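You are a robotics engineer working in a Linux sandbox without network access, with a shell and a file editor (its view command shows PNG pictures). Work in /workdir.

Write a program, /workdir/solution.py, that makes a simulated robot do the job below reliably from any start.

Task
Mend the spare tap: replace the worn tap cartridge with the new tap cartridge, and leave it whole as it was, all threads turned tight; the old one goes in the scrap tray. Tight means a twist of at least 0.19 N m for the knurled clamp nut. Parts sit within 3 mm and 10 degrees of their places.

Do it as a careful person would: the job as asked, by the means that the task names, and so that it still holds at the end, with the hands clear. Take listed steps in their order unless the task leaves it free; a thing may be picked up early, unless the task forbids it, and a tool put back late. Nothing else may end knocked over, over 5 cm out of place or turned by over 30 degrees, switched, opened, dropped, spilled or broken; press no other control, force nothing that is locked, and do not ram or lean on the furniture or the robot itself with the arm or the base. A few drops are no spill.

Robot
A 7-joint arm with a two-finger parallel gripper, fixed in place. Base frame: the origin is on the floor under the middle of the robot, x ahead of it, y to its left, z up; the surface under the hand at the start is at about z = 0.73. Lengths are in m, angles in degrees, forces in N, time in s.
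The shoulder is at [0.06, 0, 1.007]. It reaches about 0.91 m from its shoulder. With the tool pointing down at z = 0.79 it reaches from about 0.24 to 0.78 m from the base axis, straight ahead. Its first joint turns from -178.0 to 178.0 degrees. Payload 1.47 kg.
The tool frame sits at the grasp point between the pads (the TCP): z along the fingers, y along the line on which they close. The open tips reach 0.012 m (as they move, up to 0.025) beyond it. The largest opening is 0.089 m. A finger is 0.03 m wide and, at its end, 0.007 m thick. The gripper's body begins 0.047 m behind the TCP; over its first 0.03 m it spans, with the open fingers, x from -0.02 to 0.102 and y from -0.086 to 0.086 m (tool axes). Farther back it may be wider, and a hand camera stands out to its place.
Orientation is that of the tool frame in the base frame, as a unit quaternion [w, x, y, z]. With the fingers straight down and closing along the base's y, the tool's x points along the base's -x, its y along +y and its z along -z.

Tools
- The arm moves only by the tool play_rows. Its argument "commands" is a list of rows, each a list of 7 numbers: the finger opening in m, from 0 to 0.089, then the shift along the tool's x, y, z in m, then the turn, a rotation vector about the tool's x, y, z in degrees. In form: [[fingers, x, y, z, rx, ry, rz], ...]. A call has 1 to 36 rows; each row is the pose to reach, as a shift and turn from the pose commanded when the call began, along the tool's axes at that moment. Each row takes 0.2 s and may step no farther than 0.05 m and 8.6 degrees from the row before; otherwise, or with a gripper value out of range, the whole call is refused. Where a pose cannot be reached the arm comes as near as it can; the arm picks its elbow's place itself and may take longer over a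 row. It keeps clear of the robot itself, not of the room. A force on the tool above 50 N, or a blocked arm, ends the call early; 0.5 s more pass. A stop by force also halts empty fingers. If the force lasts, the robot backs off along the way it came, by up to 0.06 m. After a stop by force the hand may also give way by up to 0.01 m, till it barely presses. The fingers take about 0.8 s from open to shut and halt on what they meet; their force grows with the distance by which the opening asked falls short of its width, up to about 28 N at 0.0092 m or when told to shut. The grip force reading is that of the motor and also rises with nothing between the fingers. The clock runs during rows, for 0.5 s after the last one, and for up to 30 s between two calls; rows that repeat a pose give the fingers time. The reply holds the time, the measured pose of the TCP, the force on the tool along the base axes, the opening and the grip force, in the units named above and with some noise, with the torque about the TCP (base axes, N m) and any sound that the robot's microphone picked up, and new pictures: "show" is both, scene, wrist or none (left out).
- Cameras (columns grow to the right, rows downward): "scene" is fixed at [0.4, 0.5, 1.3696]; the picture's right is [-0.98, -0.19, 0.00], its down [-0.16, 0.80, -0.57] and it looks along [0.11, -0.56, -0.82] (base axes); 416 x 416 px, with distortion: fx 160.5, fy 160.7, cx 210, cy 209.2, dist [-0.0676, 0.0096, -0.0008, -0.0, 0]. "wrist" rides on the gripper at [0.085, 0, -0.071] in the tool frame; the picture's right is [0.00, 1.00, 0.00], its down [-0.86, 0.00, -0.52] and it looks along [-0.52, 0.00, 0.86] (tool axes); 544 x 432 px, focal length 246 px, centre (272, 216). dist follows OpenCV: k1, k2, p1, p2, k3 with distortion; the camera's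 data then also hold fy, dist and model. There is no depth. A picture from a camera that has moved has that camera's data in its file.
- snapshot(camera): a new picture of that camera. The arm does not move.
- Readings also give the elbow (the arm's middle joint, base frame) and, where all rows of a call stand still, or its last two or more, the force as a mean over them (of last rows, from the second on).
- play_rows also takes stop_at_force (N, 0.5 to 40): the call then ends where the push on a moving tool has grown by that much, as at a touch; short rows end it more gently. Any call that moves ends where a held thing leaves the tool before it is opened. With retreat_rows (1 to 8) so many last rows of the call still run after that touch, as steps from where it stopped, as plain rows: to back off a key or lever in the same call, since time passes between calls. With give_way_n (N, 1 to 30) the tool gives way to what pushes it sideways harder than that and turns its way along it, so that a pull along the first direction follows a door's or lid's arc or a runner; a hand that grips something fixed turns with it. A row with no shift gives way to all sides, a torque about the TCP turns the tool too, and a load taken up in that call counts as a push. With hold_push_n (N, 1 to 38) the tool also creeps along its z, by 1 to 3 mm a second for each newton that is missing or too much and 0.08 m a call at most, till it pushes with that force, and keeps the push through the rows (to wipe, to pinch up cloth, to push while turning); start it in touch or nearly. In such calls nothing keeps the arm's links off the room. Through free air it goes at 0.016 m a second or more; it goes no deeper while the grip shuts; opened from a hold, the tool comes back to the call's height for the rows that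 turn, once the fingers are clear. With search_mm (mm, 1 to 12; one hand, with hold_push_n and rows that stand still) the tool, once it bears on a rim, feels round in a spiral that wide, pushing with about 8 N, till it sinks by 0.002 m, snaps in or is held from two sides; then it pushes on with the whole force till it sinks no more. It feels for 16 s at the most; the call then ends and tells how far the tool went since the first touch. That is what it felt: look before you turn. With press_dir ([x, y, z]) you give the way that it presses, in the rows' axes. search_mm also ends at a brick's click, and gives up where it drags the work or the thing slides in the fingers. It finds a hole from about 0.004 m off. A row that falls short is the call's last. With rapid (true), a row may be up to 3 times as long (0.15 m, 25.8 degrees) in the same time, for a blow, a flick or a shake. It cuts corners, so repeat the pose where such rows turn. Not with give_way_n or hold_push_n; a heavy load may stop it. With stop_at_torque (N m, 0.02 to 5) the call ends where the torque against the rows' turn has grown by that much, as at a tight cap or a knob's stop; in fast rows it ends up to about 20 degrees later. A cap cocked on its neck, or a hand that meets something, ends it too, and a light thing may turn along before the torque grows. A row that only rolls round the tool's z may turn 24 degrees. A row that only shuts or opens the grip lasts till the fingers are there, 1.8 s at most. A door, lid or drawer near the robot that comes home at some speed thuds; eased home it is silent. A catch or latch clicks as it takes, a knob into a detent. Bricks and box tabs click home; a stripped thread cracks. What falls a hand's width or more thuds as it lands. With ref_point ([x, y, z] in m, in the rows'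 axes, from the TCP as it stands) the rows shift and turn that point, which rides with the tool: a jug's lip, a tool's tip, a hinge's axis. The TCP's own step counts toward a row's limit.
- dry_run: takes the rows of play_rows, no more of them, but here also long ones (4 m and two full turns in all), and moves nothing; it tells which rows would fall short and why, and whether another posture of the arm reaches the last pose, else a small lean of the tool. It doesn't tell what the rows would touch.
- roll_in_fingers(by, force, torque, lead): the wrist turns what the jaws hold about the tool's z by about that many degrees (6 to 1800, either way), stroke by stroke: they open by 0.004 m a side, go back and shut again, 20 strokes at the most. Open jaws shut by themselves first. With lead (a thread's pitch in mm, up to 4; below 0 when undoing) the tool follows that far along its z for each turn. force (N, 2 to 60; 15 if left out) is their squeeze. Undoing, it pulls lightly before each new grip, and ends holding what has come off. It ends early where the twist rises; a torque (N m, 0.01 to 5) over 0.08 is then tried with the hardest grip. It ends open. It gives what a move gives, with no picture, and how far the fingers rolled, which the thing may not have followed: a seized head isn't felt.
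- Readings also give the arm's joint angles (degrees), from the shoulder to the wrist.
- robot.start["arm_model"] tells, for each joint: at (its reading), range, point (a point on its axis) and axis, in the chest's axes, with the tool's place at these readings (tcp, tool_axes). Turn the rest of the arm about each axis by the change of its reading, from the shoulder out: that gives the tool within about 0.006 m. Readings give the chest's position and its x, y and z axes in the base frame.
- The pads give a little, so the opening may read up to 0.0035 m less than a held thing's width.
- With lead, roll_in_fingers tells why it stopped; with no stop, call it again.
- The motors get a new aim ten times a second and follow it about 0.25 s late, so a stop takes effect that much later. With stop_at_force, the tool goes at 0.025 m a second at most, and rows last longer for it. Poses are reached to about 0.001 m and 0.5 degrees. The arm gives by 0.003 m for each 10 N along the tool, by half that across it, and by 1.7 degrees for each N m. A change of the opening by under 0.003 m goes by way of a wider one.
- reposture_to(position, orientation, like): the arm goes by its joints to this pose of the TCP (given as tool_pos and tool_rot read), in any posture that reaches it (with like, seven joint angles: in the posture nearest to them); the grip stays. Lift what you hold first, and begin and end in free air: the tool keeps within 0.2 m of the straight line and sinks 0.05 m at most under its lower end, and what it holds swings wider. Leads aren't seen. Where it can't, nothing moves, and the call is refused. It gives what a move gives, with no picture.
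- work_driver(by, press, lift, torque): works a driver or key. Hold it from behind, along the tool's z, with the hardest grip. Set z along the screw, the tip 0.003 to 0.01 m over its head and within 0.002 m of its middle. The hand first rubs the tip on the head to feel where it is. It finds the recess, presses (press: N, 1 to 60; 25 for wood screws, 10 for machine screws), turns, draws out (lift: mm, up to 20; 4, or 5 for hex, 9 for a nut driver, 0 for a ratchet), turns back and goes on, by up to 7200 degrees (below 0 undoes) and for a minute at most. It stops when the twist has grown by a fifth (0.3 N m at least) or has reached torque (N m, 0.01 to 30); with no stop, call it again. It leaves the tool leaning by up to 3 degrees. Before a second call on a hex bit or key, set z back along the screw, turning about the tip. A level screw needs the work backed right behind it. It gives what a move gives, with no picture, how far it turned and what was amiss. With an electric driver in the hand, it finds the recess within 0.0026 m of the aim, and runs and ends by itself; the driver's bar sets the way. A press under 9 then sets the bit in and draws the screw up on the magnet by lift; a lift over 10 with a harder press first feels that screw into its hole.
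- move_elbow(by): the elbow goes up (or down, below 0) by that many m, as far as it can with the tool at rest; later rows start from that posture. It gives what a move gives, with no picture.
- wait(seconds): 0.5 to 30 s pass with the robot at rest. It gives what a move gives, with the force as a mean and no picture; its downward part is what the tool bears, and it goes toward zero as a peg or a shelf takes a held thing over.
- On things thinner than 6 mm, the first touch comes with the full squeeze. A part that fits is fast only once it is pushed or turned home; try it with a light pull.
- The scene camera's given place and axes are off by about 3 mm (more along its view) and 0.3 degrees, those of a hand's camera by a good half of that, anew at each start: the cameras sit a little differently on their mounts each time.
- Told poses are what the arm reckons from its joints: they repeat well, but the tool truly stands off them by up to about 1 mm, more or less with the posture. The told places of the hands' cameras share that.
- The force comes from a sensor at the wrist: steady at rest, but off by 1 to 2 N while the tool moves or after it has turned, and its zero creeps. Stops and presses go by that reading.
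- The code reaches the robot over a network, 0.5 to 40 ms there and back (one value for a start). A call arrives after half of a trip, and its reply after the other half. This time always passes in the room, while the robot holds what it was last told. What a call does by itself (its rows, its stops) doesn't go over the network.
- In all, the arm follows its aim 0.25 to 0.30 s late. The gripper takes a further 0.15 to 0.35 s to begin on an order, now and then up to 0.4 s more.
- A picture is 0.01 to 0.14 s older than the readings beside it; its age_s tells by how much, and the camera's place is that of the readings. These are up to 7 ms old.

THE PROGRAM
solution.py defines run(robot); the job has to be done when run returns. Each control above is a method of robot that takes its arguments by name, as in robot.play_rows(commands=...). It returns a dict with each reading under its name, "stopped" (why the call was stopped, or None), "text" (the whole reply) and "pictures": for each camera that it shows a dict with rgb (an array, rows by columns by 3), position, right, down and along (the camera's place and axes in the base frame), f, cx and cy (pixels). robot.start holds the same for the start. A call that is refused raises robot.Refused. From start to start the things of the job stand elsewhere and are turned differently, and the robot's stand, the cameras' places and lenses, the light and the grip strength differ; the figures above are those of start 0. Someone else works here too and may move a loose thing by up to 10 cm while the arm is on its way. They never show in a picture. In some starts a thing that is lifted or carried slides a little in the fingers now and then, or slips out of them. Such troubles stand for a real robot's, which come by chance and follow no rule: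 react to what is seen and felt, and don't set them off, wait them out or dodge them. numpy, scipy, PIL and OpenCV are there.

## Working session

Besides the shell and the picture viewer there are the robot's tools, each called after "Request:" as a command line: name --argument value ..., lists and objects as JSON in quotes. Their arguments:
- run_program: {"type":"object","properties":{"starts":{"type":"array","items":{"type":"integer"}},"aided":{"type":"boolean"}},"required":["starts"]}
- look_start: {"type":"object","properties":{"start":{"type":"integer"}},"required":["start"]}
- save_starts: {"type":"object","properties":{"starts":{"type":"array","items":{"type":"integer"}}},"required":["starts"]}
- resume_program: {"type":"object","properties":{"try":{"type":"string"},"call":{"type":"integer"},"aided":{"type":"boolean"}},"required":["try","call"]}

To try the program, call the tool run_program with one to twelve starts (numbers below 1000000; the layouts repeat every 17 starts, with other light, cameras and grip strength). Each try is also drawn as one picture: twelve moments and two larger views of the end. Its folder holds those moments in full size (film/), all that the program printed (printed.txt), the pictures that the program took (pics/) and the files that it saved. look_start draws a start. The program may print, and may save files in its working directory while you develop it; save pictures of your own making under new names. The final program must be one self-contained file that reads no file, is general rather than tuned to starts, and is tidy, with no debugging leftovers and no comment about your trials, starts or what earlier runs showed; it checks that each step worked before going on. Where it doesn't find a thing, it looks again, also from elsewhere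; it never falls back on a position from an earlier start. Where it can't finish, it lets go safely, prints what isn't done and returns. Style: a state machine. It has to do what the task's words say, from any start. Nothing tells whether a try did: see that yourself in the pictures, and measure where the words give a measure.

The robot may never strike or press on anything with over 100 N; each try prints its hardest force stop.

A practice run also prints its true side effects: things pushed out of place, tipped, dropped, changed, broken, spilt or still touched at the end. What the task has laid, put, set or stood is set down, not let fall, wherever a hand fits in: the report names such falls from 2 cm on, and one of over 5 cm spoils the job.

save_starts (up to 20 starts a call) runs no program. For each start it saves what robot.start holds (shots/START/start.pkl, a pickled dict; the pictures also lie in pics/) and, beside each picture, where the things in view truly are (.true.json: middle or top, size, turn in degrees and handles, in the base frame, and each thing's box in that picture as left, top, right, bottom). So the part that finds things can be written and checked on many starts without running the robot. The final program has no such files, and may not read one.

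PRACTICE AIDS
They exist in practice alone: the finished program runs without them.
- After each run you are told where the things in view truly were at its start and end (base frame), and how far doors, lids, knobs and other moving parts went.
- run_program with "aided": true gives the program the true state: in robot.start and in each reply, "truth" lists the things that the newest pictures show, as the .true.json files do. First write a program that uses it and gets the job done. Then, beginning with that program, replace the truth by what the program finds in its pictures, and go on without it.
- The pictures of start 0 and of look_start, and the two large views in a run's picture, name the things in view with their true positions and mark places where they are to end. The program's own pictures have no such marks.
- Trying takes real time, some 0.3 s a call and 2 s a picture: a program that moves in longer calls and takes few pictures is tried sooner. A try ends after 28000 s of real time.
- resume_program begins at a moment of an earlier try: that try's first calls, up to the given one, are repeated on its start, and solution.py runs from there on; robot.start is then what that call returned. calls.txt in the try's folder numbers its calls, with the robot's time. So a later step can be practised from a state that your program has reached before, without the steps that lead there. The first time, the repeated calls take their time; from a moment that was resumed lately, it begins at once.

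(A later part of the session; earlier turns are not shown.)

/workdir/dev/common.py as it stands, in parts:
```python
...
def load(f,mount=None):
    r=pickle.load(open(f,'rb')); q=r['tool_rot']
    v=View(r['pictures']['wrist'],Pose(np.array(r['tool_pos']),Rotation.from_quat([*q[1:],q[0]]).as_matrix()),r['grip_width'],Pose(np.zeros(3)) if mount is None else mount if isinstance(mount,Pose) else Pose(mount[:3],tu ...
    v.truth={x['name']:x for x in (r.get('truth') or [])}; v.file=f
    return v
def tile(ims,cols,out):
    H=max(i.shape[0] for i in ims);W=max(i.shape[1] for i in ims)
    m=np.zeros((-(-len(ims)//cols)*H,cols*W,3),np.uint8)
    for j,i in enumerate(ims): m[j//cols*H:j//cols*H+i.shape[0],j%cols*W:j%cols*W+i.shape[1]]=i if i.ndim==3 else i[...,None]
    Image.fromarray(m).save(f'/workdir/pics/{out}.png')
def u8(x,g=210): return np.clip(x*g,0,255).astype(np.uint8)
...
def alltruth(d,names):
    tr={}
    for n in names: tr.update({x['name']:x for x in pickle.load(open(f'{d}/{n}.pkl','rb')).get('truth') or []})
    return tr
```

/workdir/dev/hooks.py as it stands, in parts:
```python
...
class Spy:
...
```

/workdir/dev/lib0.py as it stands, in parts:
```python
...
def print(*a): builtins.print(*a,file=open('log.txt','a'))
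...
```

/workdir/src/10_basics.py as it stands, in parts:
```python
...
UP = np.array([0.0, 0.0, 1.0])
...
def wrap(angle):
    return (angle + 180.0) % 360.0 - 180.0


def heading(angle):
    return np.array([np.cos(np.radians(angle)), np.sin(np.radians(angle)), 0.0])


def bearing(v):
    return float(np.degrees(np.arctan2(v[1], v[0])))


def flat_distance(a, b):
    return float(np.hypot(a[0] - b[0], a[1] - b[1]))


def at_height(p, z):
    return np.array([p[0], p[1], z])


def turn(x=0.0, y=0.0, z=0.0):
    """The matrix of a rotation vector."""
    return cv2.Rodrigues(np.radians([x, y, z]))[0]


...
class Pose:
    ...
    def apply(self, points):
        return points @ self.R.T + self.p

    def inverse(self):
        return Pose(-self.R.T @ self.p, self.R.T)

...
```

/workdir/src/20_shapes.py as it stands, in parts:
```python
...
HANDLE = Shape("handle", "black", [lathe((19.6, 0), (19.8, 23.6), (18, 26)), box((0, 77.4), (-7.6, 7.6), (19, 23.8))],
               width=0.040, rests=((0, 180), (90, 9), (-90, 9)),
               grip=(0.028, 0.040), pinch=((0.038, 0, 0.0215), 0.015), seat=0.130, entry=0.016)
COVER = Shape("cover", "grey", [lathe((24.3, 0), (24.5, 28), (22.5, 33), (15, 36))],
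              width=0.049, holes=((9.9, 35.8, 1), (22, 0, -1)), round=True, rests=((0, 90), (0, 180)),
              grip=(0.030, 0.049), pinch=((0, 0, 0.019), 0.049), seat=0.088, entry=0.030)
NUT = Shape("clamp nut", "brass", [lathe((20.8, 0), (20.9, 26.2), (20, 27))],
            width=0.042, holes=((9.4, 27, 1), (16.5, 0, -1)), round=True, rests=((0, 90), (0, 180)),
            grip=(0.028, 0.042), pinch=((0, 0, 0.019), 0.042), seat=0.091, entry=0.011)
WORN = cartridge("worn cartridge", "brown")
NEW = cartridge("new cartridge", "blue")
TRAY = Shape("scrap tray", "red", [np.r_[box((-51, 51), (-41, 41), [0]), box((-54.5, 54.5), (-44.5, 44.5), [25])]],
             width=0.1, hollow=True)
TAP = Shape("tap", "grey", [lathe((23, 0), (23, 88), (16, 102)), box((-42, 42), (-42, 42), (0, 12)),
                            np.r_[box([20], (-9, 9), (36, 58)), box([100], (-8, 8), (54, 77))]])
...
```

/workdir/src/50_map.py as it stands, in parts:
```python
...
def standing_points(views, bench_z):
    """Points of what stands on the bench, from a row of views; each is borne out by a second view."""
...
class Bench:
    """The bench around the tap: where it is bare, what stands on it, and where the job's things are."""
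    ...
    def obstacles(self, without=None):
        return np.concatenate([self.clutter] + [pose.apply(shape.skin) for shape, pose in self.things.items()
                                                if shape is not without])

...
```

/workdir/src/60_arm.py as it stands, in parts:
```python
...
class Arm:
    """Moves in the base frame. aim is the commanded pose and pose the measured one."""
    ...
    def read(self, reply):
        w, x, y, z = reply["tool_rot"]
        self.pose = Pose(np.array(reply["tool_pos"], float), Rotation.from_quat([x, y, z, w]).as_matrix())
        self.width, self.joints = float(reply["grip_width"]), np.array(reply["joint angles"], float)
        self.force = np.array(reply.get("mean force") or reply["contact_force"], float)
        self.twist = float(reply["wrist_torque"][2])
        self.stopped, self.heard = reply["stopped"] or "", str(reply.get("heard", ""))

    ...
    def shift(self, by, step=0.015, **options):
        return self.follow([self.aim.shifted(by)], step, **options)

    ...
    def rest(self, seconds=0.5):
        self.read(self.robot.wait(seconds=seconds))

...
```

View /workdir/runs/014_start10/film.png

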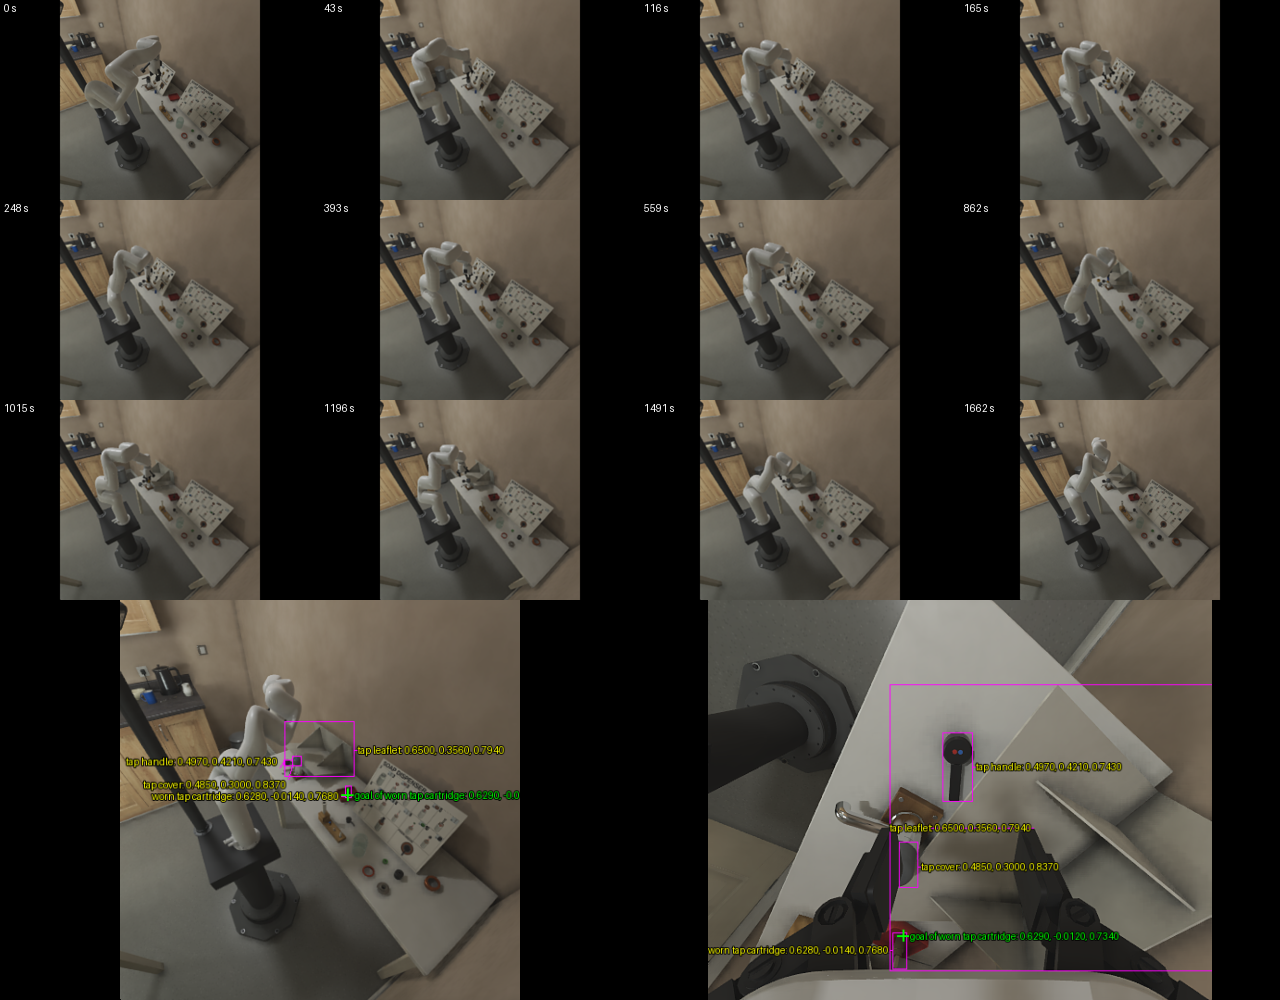

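```bash
cd /workdir; cat > /tmp/a.py <<'E'
import sys; sys.path.insert(0,'dev')
from common import *
fs=sorted(glob.glob('runs/014_start10/v*.pkl'))
last=None
for f in fs:
    r=pickle.load(open(f,'rb'))
    for x in r['truth'] or []:
        if 'leaflet' in x['name'] and x['name'].startswith('tap'):
            s=(np.round(x['centre'],3).tolist(),x['tilt'],x['yaw'],x['size'])
            if s!=last: print(f,s); last=s
ims=[]
for n in (273,275,284,286,288,290):
    for k in range(n,n+4):
        f=f'runs/014_start10/v{k}.pkl'
        if os.path.exists(f):
            v=load(f); im=u8(v.rgb); cv2.putText(im,str(k),(5,20),0,0.7,(255,0,255),2); ims.append(im); break
tile(ims,3,'s10a')
E
python /tmp/a.py; sed -n '319,336p' runs/014_start10/log.txt | cut -c1-170
```

```text
runs/014_start10/v006.pkl ([0.649, 0.285, 0.863], 0, -94.0, [0.42, 0.193, 0.265])
runs/014_start10/v284.pkl ([0.545, 0.384, 0.834], 86, -97.0, [0.42, 0.193, 0.265])
runs/014_start10/v286.pkl ([0.58, 0.403, 0.818], 94, -93.0, [0.42, 0.193, 0.265])
runs/014_start10/v288.pkl ([0.624, 0.391, 0.81], 97, -100.0, [0.42, 0.193, 0.265])
runs/014_start10/v292.pkl ([0.615, 0.349, 0.813], 97, -102.0, [0.42, 0.193, 0.265])
runs/014_start10/v294.pkl ([0.61, 0.344, 0.813], 96, -104.0, [0.42, 0.193, 0.265])
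runs/014_start10/v306.pkl ([0.605, 0.333, 0.813], 96, -106.0, [0.42, 0.193, 0.265])
runs/014_start10/v319.pkl ([0.599, 0.341, 0.817], 94, -109.0, [0.42, 0.193, 0.265])
runs/014_start10/v341.pkl ([0.61, 0.4, 0.817], 94, -106.0, [0.42, 0.193, 0.265])
runs/014_start10/v381.pkl ([0.649, 0.397, 0.794], 102, -90.0, [0.42, 0.193, 0.265])
runs/014_start10/v513.pkl ([0.65, 0.4, 0.795], 103, -90.0, [0.42, 0.193, 0.265])
runs/014_start10/v524.pkl ([0.65, 0.401, 0.794], 102, -90.0, [0.42, 0.193, 0.265])
runs/014_start10/v546.pkl ([0.65, 0.407, 0.794], 102, -90.0, [0.42, 0.193, 0.265])
runs/014_start10/v568.pkl ([0.65, 0.392, 0.794], 102, -90.0, [0.42, 0.193, 0.265])
runs/014_start10/v581.pkl ([0.65, 0.384, 0.794], 102, -90.0, [0.42, 0.193, 0.265])
runs/014_start10/v590.pkl ([0.65, 0.385, 0.794], 102, -90.0, [0.42, 0.193, 0.265])
runs/014_start10/v612.pkl ([0.65, 0.365, 0.794], 102, -90.0, [0.42, 0.193, 0.265])
runs/014_start10/v625.pkl ([0.65, 0.358, 0.794], 102, -90.0, [0.42, 0.193, 0.265])
runs/014_start10/v636.pkl ([0.65, 0.359, 0.794], 102, -90.0, [0.42, 0.193, 0.265])
runs/014_start10/v649.pkl ([0.65, 0.358, 0.794], 102, -90.0, [0.42, 0.193, 0.265])
runs/014_start10/v658.pkl ([0.65, 0.36, 0.794], 102, -90.0, [0.42, 0.193, 0.265])
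runs/014_start10/v671.pkl ([0.65, 0.356, 0.795], 103, -90.0, [0.42, 0.193, 0.265])
runs/014_start10/v682.pkl ([0.65, 0.357, 0.794], 102, -90.0, [0.42, 0.193, 0.265])
== SCRAP worn cartridge call 272 cpu 38
273 scrap/look PIC
274 scrap/travel t624 608.8 26.4 896.9 a -180 0 -0 F -0.2 -0.2 -0.5 T 0.0 w8.0 J -5 105 2 56 1
275 scrap/travel t626 627.3 -14.3 867.2 a -180 0 -0 F -0.5 0.0 -0.9 T -0.02 w8.0 J -6 102 3 53 -3
276 scrap/look PIC
      fit 0.52 scrap tray 628.8 -13.3 742.3 yaw 163 tilt 0 | err -0.2 -1.3 0.3 yaw -0 truetilt 0 free 3 0.2s
      fit 0.05 scrap tray 590.0 -23.4 742.3 yaw 117 tilt 0 | err -39.0 -11.4 0.3 yaw -46 truetilt 0 free 3 0.1s
      fit 0.10 scrap tray 643.7 31.0 742.3 yaw 160 tilt 0 | err 14.7 43.0 0.3 yaw -3 truetilt 0 free 3 0.2s
      fit 0.07 scrap tray 643.3 -65.9 742.3 yaw 14 tilt 0 | err 14.3 -53.9 0.3 yaw -149 truetilt 0 free 3 0.2s
277 scrap/set_down/travel t628 627.9 -14.0 832.2 a -180 0 -0 F 0.0 0.0 -0.7 T 0.01 w8.0 J -5 103 3 48 -4
278 scrap/set_down/feel t632 628.5 -13.9 806.8 a -180 0 -0 F -0.2 0.0 0.2 T -0.02 w8.0 J -5 104 4 45 -4 stopped in row 16: TOUCH
279 scrap/let_go/grip t633 628.4 -13.8 806.8 a -180 0 -0 F 0.0 0.1 -0.1 T -0.01 w30.1 J -5 104 4 45 -4
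280 scrap/confirm_resting t635 627.7 -14.0 851.7 a -180 0 -0 F -0.3 -0.1 0.0 T 0.0 w30.1 J -6 102 3 51 -3
281 scrap/confirm_resting/look PIC
      fit 0.51 worn cartridge 625.7 -14.6 767.7 yaw 175 tilt 0 | err -2.3 -0.6 -0.3 yaw -5 truetilt 0 free 3 0.1s
== DECIDE worn cartridge call 281 cpu 40
== DECIDE new cartridge call 281 cpu 40
== FIND_KEY new cartridge call 281 cpu 40
```

View /workdir/pics/s10a.png

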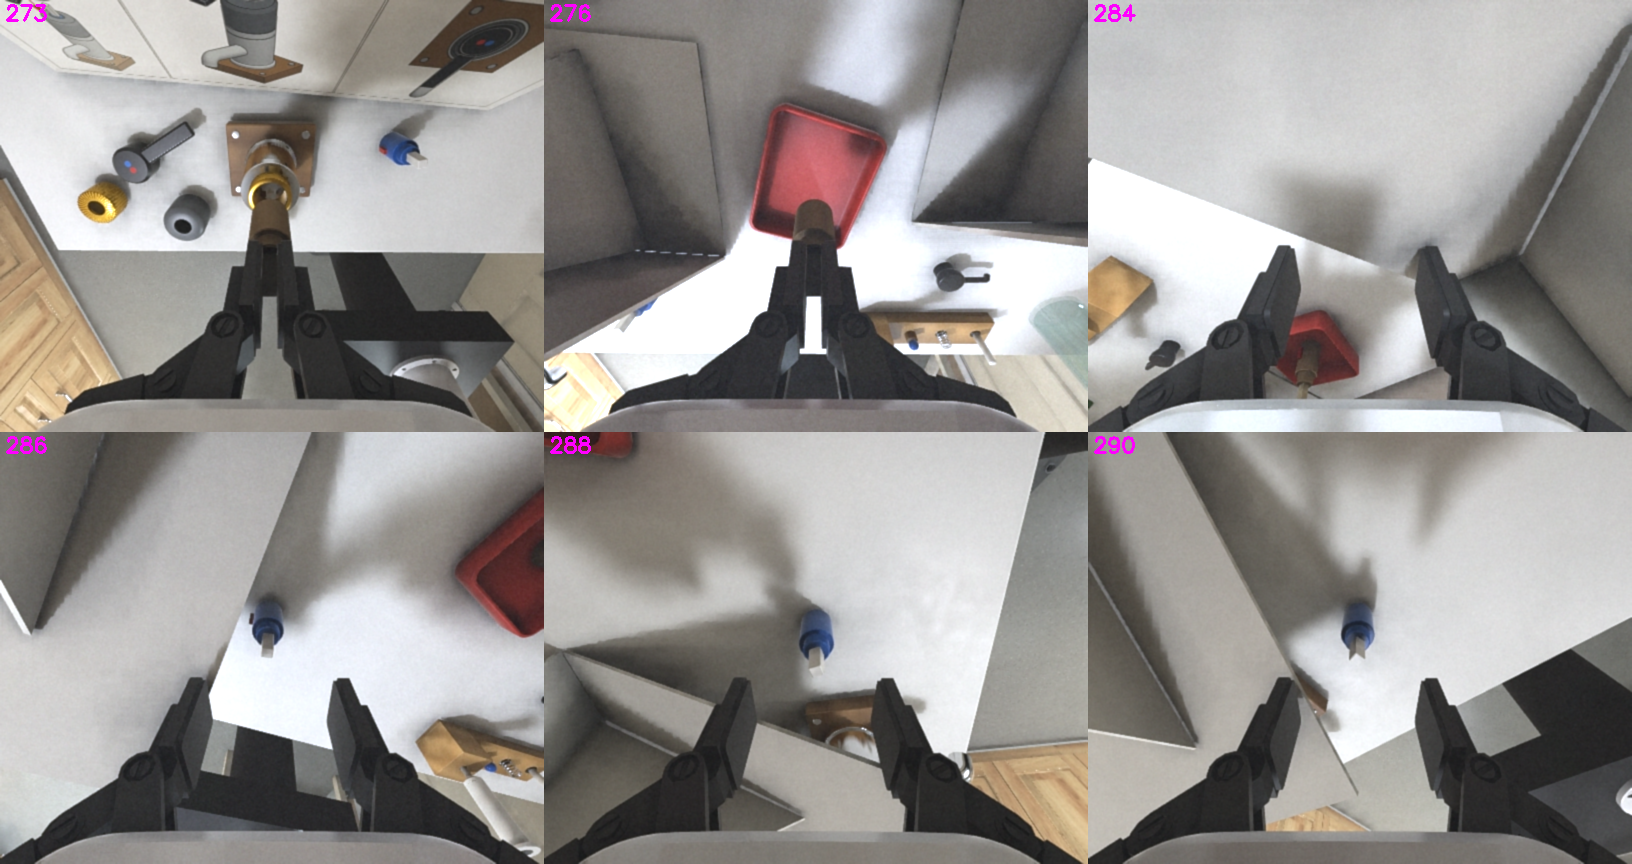

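```bash
cd /workdir; cat >> dev/common.py <<'E'
NAMES={s.name:s for s in (HANDLE,COVER,NUT,WORN,NEW,TRAY,TAP)}
def loadm(f):
    return load(f,pickle.load(open(f,'rb'))['mount'])
def loadbench(d):
    b=pickle.load(open(d+'/bench.pkl','rb')); B=Bench(Pose(**b['tap']))
    B.things={NAMES[k]:Pose(**v) for k,v in b['things'].items()}; B.clutter=b['clutter']; B.to_edge=b['to_edge']; B.to_clutter=b['to_clutter']
    return B
def plan(B,truth=None,extra=(),size=700,half=0.45,centre=None):
    c=B.tap.apply(np.array([0,0.12,0])) if centre is None else centre; s=size/2/half
    def px(p): p=np.atleast_2d(p); return np.round(np.stack([size/2-(p[:,1]-c[1])*s,size/2-(p[:,0]-c[0])*s],1)).astype(int)
    im=np.full((size,size,3),90,np.uint8)
    for q in px(B.cells[B.to_edge>0]): cv2.circle(im,tuple(map(int,q)),int(s*0.008)+1,(235,235,235),-1)
    P=B.obstacles(); P=P[np.argsort(P[:,2])]
    col=cv2.applyColorMap(np.clip((P[:,2]-B.z)/0.3*255,0,255).astype(np.uint8)[None],cv2.COLORMAP_JET)[0][:,::-1]
    for q,k in zip(px(P),col): cv2.circle(im,tuple(map(int,q)),max(1,int(s*0.004)),tuple(map(int,k)),-1)
    for x in (truth or {}).values():
        a=Pose(np.array(x['centre']),turn(z=x['yaw'])).apply(np.array([[-1,-1,0],[1,-1,0],[1,1,0],[-1,1,0]])*np.array(x['size'])/2)
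        cv2.polylines(im,[px(a).astype(np.int32)],True,(255,0,255),1)
    for P,k in extra:
        for q in px(P): cv2.circle(im,tuple(map(int,q)),1,k,-1)
    return im
E
cat > /tmp/a.py <<'E'
import sys; sys.path.insert(0,'dev')
from common import *
ims=[]
for s in (10,2,6):
    d=f'runs/014_start{s}'; B=loadbench(d)
    tr=alltruth(d,[os.path.basename(f)[:-4] for f in sorted(glob.glob(d+'/v0[0-5]*.pkl'))])
    print({k:(v['size'],v['yaw']) for k,v in tr.items() if v['size'][2]>0.1})
    ims.append(plan(B,tr,size=600))
tile(ims,3,'maps')
d='runs/014_start10'
fs=[f for f in sorted(glob.glob(d+'/v0[3-5]*.pkl')) if 34<int(f[-7:-4])<55]
tile([cv2.resize(u8(load(f).rgb),None,fx=0.7,fy=0.7,interpolation=cv2.INTER_AREA) for f in fs],5,'s10b')
E
python /tmp/a.py
```

```text
Traceback (most recent call last):
  File "/tmp/a.py", line 7, in <module>
    print({k:(v['size'],v['yaw']) for k,v in tr.items() if v['size'][2]>0.1})
                                                           ~~~~~~~~~^^^
IndexError: list index out of range
```

View /workdir/pics/maps.png

```text
The path /workdir/pics/maps.png does not exist. Please provide a valid path.
```

View /workdir/pics/s10b.png

```text
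The path /workdir/pics/s10b.png does not exist. Please provide a valid path.
```

```bash
cd /workdir; sed -i "s/for x in (truth or {}).values():/for x in [x for x in (truth or {}).values() if len(x['size'])==3 and 'centre' in x]:/" dev/common.py; sed -i "s/if v\['size'\]\[2\]>0.1/if len(v['size'])==3 and v['size'][2]>0.1/" /tmp/a.py; python /tmp/a.py
```

```text
{'pump barrel': ([0.025, 0.025, 0.115], 0.0), 'dispenser jar': ([0.062, 0.062, 0.105], -90.0), 'dispenser leaflet': ([0.42, 0.193, 0.265], -90.0), 'tap leaflet': ([0.42, 0.193, 0.265], -94.0)}
{'pump barrel': ([0.025, 0.025, 0.115], -45.0), 'tap leaflet': ([0.42, 0.193, 0.265], -137.0), 'dispenser jar': ([0.062, 0.062, 0.105], -135.0), 'dispenser leaflet': ([0.42, 0.193, 0.265], -135.0)}
{'pump barrel': ([0.025, 0.025, 0.115], 0.0), 'dispenser jar': ([0.062, 0.062, 0.105], -90.0), 'tap leaflet': ([0.42, 0.193, 0.265], -90.0), 'dispenser leaflet': ([0.42, 0.193, 0.265], -90.0)}
```

View /workdir/pics/maps.png

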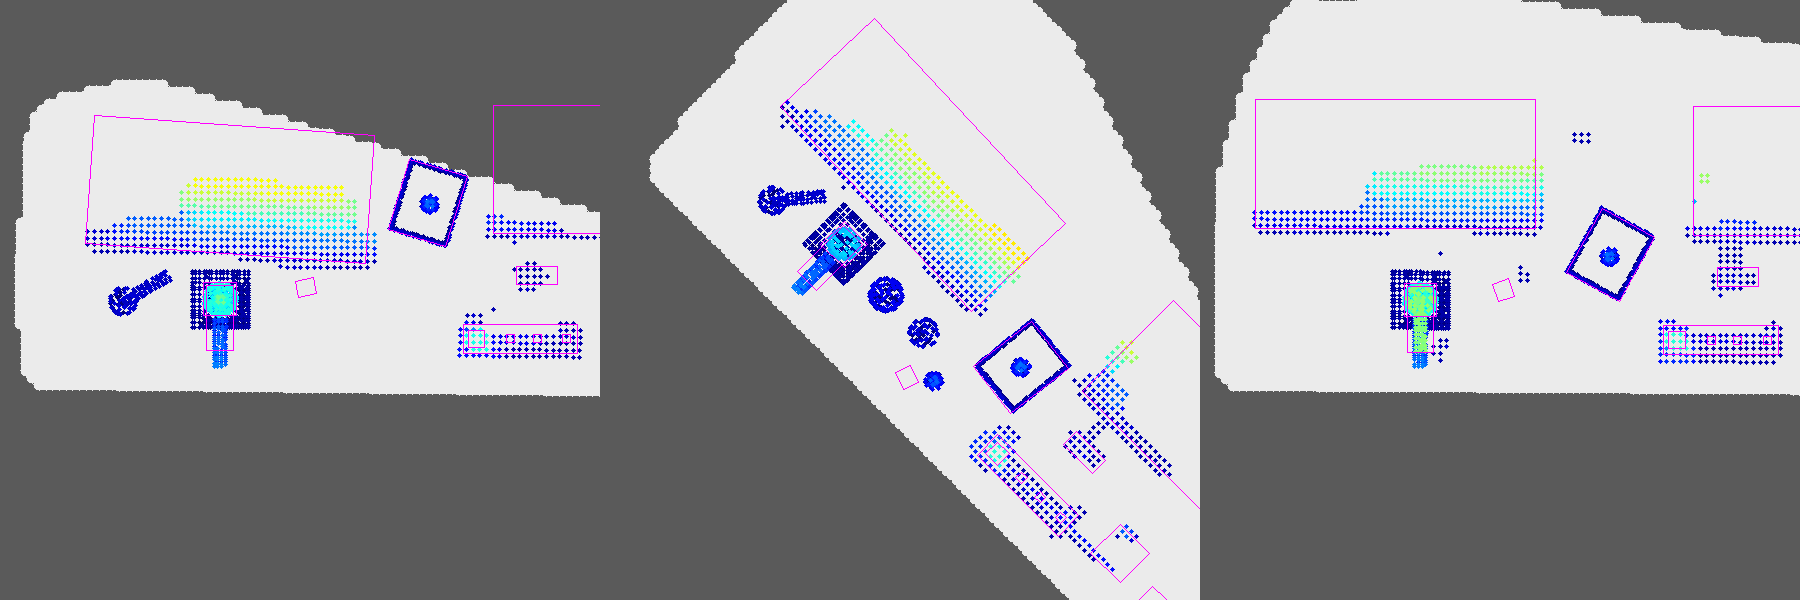

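View /workdir/pics/s10b.png

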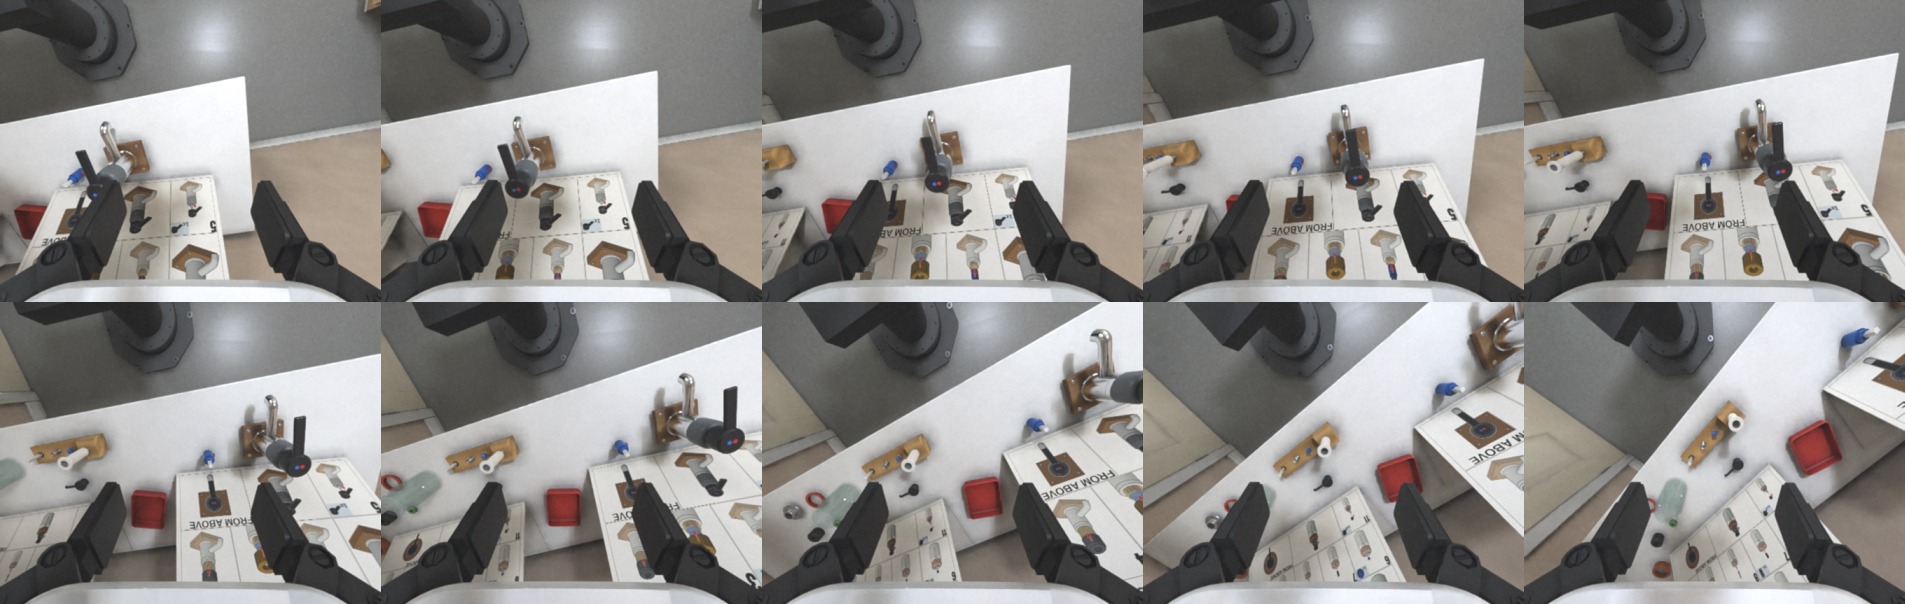

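```bash
cd /workdir; sed -n '362,415p' runs/014_start10/log.txt | grep -v 'PIC\|fit ' | cut -c1-170; cat > /tmp/a.py <<'E'
import sys; sys.path.insert(0,'dev')
from common import *
import json
for s in range(17):
    tr={}
    for f in glob.glob(f'shots/{s}/**/*.true.json',recursive=True):
        j=json.load(open(f)); j=j if isinstance(j,list) else j.get('things',j)
        tr.update({x['name']:x for x in j})
    c=tr.get('tap cover') or tr.get('tap handle')
    if c is None: print(s,list(tr)); continue
    T=Pose(at_height(c['centre'],.73)-heading(c['yaw']-90)*(0.029 if c['name']=='tap handle' else 0),turn(z=c['yaw']-90))
    o='%2d tap r%.2f az%4.0f hd%4.0f'%(s,flat_distance(T.p,[.06,0]),bearing(T.p-[.06,0,0]),T.yaw)
    for n in ('tap cartridge','scrap tray','tap leaflet','dispenser leaflet'):
        x=tr.get(n)
        if x: l=T.inverse().apply(np.array(x['centre'])); o+=' | %s %.3f %.3f y%4.0f'%(n[:5],l[0],l[1],wrap(x['yaw']-c['yaw']))+(' r%.2f'%flat_distance(x['centre'],[.06,0]) if 'leaf' not in n else '')
        else: o+=' | '+' '*30
    print(o)
E
python /tmp/a.py
```

```text
== RECOVER new cartridge call 301 cpu 43
302 recover/rest t675 501.6 166.5 824.7 a 0 -0 -0 F 1.7 -0.7 3.3 T -0.01 w47.9 J 21 127 -7 40 -153
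303 recover/back_off t675 501.6 166.5 824.7 a 0 -0 -0 F 1.8 -0.6 3.3 T -0.01 w47.9 J 21 127 -7 40 -153
== LOCATE new cartridge call 303 cpu 43
304 locate/look_for/grip t677 501.1 165.3 825.3 a -0 -0 0 F 1.4 -3.2 5.2 T 0.01 w86.8 J 21 127 -7 40 -154
305 locate/look_for/look_around/travel t679 500.0 168.3 969.1 a -40 -0 -0 F 0.0 0.4 0.5 T -0.02 w87.8 J 22 116 0 63 -118
307 locate/look_for/look_around/travel t684 500.2 168.6 968.2 a -160 -0 0 F 1.0 0.6 1.6 T -0.04 w87.8 J 20 116 0 63 1
309 locate/look_for/look_around/travel t688 500.2 168.3 968.4 a 81 0 0 F 0.4 0.3 1.3 T -0.03 w87.8 J 19 116 0 63 120
311 locate/travel t694 483.8 299.9 953.9 a -145 -0 0 F 0.7 0.7 1.7 T -0.05 w87.8 J 30 106 -6 63 5
312 locate/top_on_tap/grip t695 483.8 300.0 954.0 a -145 -0 0 F 0.9 0.8 1.6 T -0.05 w0.0 J 30 106 -6 63 5
313 locate/top_on_tap/feel t697 483.0 299.8 933.0 a -145 -0 0 F 0.1 0.1 0.1 T 0.0 w0.0 J 33 108 -8 60 6
314 locate/top_on_tap/feel t705 483.2 300.2 898.2 a -145 -0 0 F -0.1 0.0 0.0 T 0.0 w0.0 J 33 111 -10 55 8
315 locate/top_on_tap/feel t709 483.5 300.4 878.1 a -145 -0 0 F 0.1 0.0 0.2 T 0.0 w0.0 J 32 113 -12 52 9
316 locate/back_off t710 482.4 301.0 877.0 a -146 -0 0 F -0.1 -0.1 0.2 T -0.01 w0.0 J 32 113 -12 52 9
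317 locate/look_along_bench/<genexpr>/look_for/grip t712 483.0 301.4 877.0 a -145 0 0 F 0.0 -0.1 0.7 T 0.0 w87.5 J 32 113 -12 52 9
318 locate/look_along_bench/<genexpr>/look_for/look_around/travel t717 460.5 149.8 968.9 a 80 0 -0 F -0.7 -0.3 -0.6 T 0.01 w87.5 J 18 125 2 62 118
320 locate/look_along_bench/<genexpr>/look_for/look_around/travel t722 460.5 150.7 968.7 a -160 0 0 F -0.1 0.0 0.1 T -0.01 w87.5 J 10 125 1 62 0
322 locate/look_along_bench/<genexpr>/look_for/look_around/travel t726 460.9 150.5 968.7 a -40 -0 -0 F -0.8 -0.6 -1.1 T 0.02 w87.5 J 3 125 0 62 -119
324 locate/look_along_bench/<genexpr>/look_for/grip t729 460.9 150.5 968.8 a -40 -0 -0 F -0.6 -0.7 -1.1 T 0.02 w87.5 J 3 125 0 62 -119
325 locate/look_along_bench/<genexpr>/look_for/look_around/travel t733 465.5 420.1 967.5 a -14 0 -0 F -0.9 -1.0 -1.5 T 0.02 w87.5 J 16 87 -7 70 -115
327 locate/look_along_bench/<genexpr>/look_for/look_around/travel t738 465.8 420.5 967.9 a -134 -0 -0 F -0.2 -0.2 -0.1 T 0.0 w87.5 J 2 87 0 70 0
329 locate/look_along_bench/<genexpr>/look_for/look_around/travel t742 465.7 420.3 967.8 a 106 -0 0 F -0.4 -0.4 -0.3 T 0.0 w87.5 J -12 87 5 70 117
331 locate/look_along_bench/<genexpr>/look_for/grip t743 465.9 420.3 968.0 a 106 -0 0 F -0.3 -0.3 -0.2 T 0.0 w87.5 J -12 87 5 70 117
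332 locate/look_along_bench/<genexpr>/look_for/look_around/travel t749 456.6 -79.3 968.9 a 48 0 0 F -0.8 -0.2 -0.6 T 0.01 w87.5 J -40 129 -12 64 130
334 locate/look_along_bench/<genexpr>/look_for/look_around/travel t754 456.3 -79.5 969.8 a 168 0 0 F 0.0 0.1 0.1 T 0.0 w87.5 J -58 128 -24 67 20
336 locate/look_along_bench/<genexpr>/look_for/look_around/travel t759 456.7 -79.5 969.4 a -72 -0 0 F -0.5 -0.4 -0.8 T 0.01 w87.5 J -67 126 -46 82 -81
338 locate/look_along_bench/<genexpr>/look_for/inspect/look_around/travel t767 497.4 173.6 843.4 a -39 0 -0 F -0.5 -0.6 -1.0 T 0.01 w87.5 J -96 121 -55 65 -81
340 locate/look_along_bench/<genexpr>/look_for/inspect/look_around/travel t771 498.5 173.9 863.4 a -159 -0 0 F -0.3 0.0 0.2 T 0.0 w87.5 J -106 123 -31 52 23
342 locate/look_along_bench/<genexpr>/look_for/inspect/look_around/travel t776 497.6 173.9 854.0 a 81 0 0 F -0.4 -0.4 -0.4 T 0.01 w87.5 J -128 125 -15 46 131
== DECIDE new cartridge call 343 cpu 58
 0 tap r0.56 az  54 hd-180 | tap c 0.027 -0.086 y  73 r0.61 | scrap -0.153 0.304 y  28 r0.50 |                                | dispe -0.194 0.620 y   0
 1 tap r0.52 az  35 hd-180 | tap c -0.008 0.119 y  87 r0.47 | scrap -0.071 0.291 y -19 r0.50 | tap l -0.173 -0.001 y   0 |                               
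 2 tap r0.60 az   4 hd 135 | tap c 0.074 0.207 y-110 r0.40 |                                |                                |                               
 3 tap r0.59 az  36 hd-180 | tap c 0.063 0.196 y 136 r0.44 |                                |                                |                               
 4 tap r0.48 az  39 hd-180 | tap c -0.019 0.313 y 177 r0.39 |                                |                                |                               
 5 tap r0.56 az  90 hd-135 | tap c 0.061 0.143 y 139 r0.42 | scrap -0.080 0.302 y -11 r0.48 |                                | dispe -0.194 0.620 y   0
 6 tap r0.66 az  37 hd-180 | tap c -0.015 0.124 y  19 r0.61 |                                |                                |                               
 7 tap r0.62 az  40 hd-180 | tap c 0.071 0.065 y  75 r0.52 |                                |                                |                               
 8 tap r0.48 az  39 hd-180 | tap c -0.026 0.181 y-130 r0.42 | scrap -0.107 0.304 y  26 r0.48 | tap l -0.180 -0.040 y  -5 |                               
 9 tap r0.59 az  50 hd-180 | tap c 0.053 0.104 y -19 r0.47 |                                | tap l -0.171 0.021 y   8 |                               
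10 tap r0.52 az  35 hd-180 | tap c -0.017 0.129 y -78 r0.47 | scrap -0.144 0.312 y -17 r0.57 |                                |                               
11 tap r0.63 az  34 hd-180 | tap c 0.017 0.129 y-111 r0.55 |                                |                                |                               
12 tap r0.59 az  36 hd-180 | tap c 0.099 0.077 y -66 r0.46 |                                |                                |                               
13 tap r0.63 az  34 hd-180 | tap c 0.051 0.237 y-120 r0.49 |                                |                                |                               
14 tap r0.55 az  39 hd-180 | tap c 0.041 0.123 y -36 r0.45 |                                | tap l -0.180 -0.015 y  -5 |                               
15 tap r0.48 az  47 hd-180 | tap c -0.003 0.092 y -16 r0.42 |                                |                                |                               
16 tap r0.66 az  50 hd-180 | tap c 0.080 0.051 y 103 r0.57 |                                |                                |                               
```

```bash
cd /workdir; ls runs/013_start12 | tr '\n' ' '; cat > dev/exp_nut.py <<'E'

def run(robot):
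    global SPY
    SPY=Spy(robot); arm=Arm(SPY); SPY.arm=arm; arm.opening=0.0
    z0=arm.pose.p[2]
    for i in range(14):
        arm.shift(UP*0.0004); arm.rest()
        print('%.1f'%((arm.pose.p[2]-z0)*1e3),arm.force,arm.twist,arm.heard)
        if arm.force[2]<-15: break
E
dev/build dev/hooks.py dev/exp_nut.py
```

```text
calls.txt cloud.npy film film.png log.txt pics printed.txt solution.py v003.pkl v005.pkl v007.pkl v009.pkl v011.pkl v013.pkl v015.pkl v017.pkl v019.pkl v021.pkl v023.pkl v025.pkl 
```

Request:
resume_program --try "014_start10" --call 122 --aided true

```text
start 10: the program ran to its end; ended at 287 s after 28 calls; force stops 0; side effects: tr nut is still touched; picture: runs/015_start10/film.png
truly, at the start (base frame, m): tap cartridge middle [0.502, 0.171, 0.764], turned -168.0 degrees; tap cover middle [0.485, 0.3, 0.836], turned -90.0 degrees; tap handle middle [0.456, 0.3, 0.873], turned -90.0 degrees; scrap top [0.629, -0.012, 0.734], turned -107.0 degrees; pump barrel middle [0.425, -0.085, 0.792], turned 0.0 degrees; valve ball middle [0.425, -0.136, 0.761], turned 0.0 degrees; drying block middle [0.425, -0.151, 0.752], turned 90.0 degrees; pump spring middle [0.425, -0.176, 0.749], turned 0.0 degrees; pump piston middle [0.425, -0.22, 0.759], turned 0.0 degrees; pump head middle [0.52, -0.176, 0.741], turned 0.0 degrees; scrap tray middle [0.629, -0.012, 0.742], turned -107.0 degrees; dispenser jar middle [0.45, -0.32, 0.782], turned -90.0 degrees
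truly, at the end (base frame, m): tap cartridge middle [0.502, 0.171, 0.764], turned -168.0 degrees; knurled clamp nut middle [0.485, 0.299, 0.845], turned 9.0 degrees; tap cover middle [0.415, 0.401, 0.748], turned -50.0 degrees; tap handle middle [0.497, 0.421, 0.743], turned 30.0 degrees; worn tap cartridge middle [0.483, 0.3, 0.842], turned -90.0 degrees; scrap top [0.629, -0.012, 0.734], turned -107.0 degrees; tap leaflet middle [0.649, 0.285, 0.863], turned -94.0 degrees; scrap tray middle [0.629, -0.012, 0.742], turned -107.0 degrees; pump barrel middle [0.425, -0.085, 0.792], turned 0.0 degrees; drying block middle [0.425, -0.151, 0.752], turned 90.0 degrees
-0.1 [-0.15  2.43 -1.21] 0.04 
-0.1 [-0.12  2.47 -1.26] 0.04 
0.5 [ 0.11  2.97 -1.89] 0.04 
0.9 [-1.51  1.81 -1.57] 0.03 
1.7 [-0.7   2.25 -2.03] 0.05 
1.8 [-0.85  2.23 -1.9 ] 0.03 
1.8 [-0.78  2.18 -1.89] 0.04 
2.6 [-1.05  0.27 -2.09] 0.06 
3.4 [-0.92 -0.75 -1.78] 0.05 
3.4 [-0.87 -0.78 -1.78] 0.05 
3.9 [-0.75 -0.72 -1.79] 0.04 
3.9 [-0.73 -0.65 -1.81] 0.04 
4.9 [-0.69 -0.73 -1.8 ] 0.03 
4.9 [-0.69 -0.7  -1.83] 0.03
```

Request:
resume_program --try "014_start10" --call 134 --aided true

```text
start 10: the program ran to its end; ended at 316 s after 28 calls; force stops 0; side effects: tr nut is still touched; picture: runs/016_start10/film.png
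truly, at the start (base frame, m): tap cartridge middle [0.502, 0.171, 0.764], turned -168.0 degrees; tap cover middle [0.485, 0.3, 0.836], turned -90.0 degrees; tap handle middle [0.456, 0.3, 0.873], turned -90.0 degrees; scrap top [0.629, -0.012, 0.734], turned -107.0 degrees; pump barrel middle [0.425, -0.085, 0.792], turned 0.0 degrees; valve ball middle [0.425, -0.136, 0.761], turned 0.0 degrees; drying block middle [0.425, -0.151, 0.752], turned 90.0 degrees; pump spring middle [0.425, -0.176, 0.749], turned 0.0 degrees; pump piston middle [0.425, -0.22, 0.759], turned 0.0 degrees; pump head middle [0.52, -0.176, 0.741], turned 0.0 degrees; scrap tray middle [0.629, -0.012, 0.742], turned -107.0 degrees; dispenser jar middle [0.45, -0.32, 0.782], turned -90.0 degrees
truly, at the end (base frame, m): tap cartridge middle [0.502, 0.171, 0.764], turned -168.0 degrees; knurled clamp nut middle [0.485, 0.299, 0.845], turned 12.0 degrees; tap cover middle [0.415, 0.401, 0.748], turned -50.0 degrees; tap handle middle [0.497, 0.421, 0.743], turned 30.0 degrees; worn tap cartridge middle [0.483, 0.3, 0.842], turned -90.0 degrees; scrap top [0.629, -0.012, 0.734], turned -107.0 degrees; tap leaflet middle [0.649, 0.285, 0.863], turned -94.0 degrees; scrap tray middle [0.629, -0.012, 0.742], turned -107.0 degrees; pump barrel middle [0.425, -0.085, 0.792], turned 0.0 degrees
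0.0 [ 0.94  2.85 -1.48] -0.33 
0.0 [ 1.06  2.92 -1.5 ] -0.33 
0.0 [ 1.97  3.89 -3.54] -0.26 
0.0 [ 2.01  3.87 -3.51] -0.32 
1.5 [ 0.14  2.16 -2.27] 0.03 
1.5 [ 0.13  2.17 -2.26] 0.03 
1.5 [ 0.13  2.18 -2.18] 0.03 
2.9 [-0.75  0.17 -2.4 ] 0.03 
3.0 [-0.75 -0.39 -2.2 ] 0.02 
3.6 [-0.76 -0.52 -2.26] 0.03 
3.5 [-0.7  -0.5  -2.27] 0.03 
4.2 [-0.82 -0.4  -2.19] 0.03 
4.2 [-0.84 -0.33 -2.18] 0.02 
5.1 [-0.77 -0.58 -2.19] 0.03
```

```bash
cd /workdir; cat > dev/clouds.py <<'E'
import sys; sys.path.insert(0,'dev')
from common import *
import re
def sweep(d):
    L=open(d+'/log.txt').read()
    ns=[int(n) for n in re.findall(r'^(\d+) map_bench/look PIC',L,re.M)]
    if ns: return [loadm(f'{d}/v{n:03d}.pkl') for n in ns]
    return [load(f) for f in sorted(glob.glob(d+'/v*.pkl'))]
if __name__=='__main__':
  for d in sys.argv[1:]:
    vs=sweep(d); tr={}
    for v in vs: tr.update(v.truth)
    c=tr['tap cover']; T=Pose(at_height(c['centre'],.73),turn(z=c['yaw']-90))
    pickle.dump((standing_points(vs,0.73),T.__dict__,tr),open(d+'/cloud.pkl','wb')); print(d,len(vs))
E
(python dev/clouds.py runs/013_start{12,14,2,3,5} & python dev/clouds.py runs/013_start9 runs/014_start{2,6,10}; wait)
cat > /tmp/a.py <<'E'
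import sys; sys.path.insert(0,'dev')
from common import *
ims=[]
for f in sorted(glob.glob('runs/01[34]*/cloud.pkl')):
    P,T,tr=pickle.load(open(f,'rb')); T=Pose(**T); B=Bench(T); B.clutter=P[P[:,2]>0.742]
    ims.append(plan(B,tr,size=500,half=0.55,centre=T.apply(np.array([-0.05,0.25,0]))))
tile(ims,3,'maps')
E
python /tmp/a.py
```

```text
runs/013_start9 12
runs/014_start2 10
runs/014_start6 10
runs/014_start10 10
runs/013_start12 12
runs/013_start14 12
runs/013_start2 12
runs/013_start3 12
runs/013_start5 12
```

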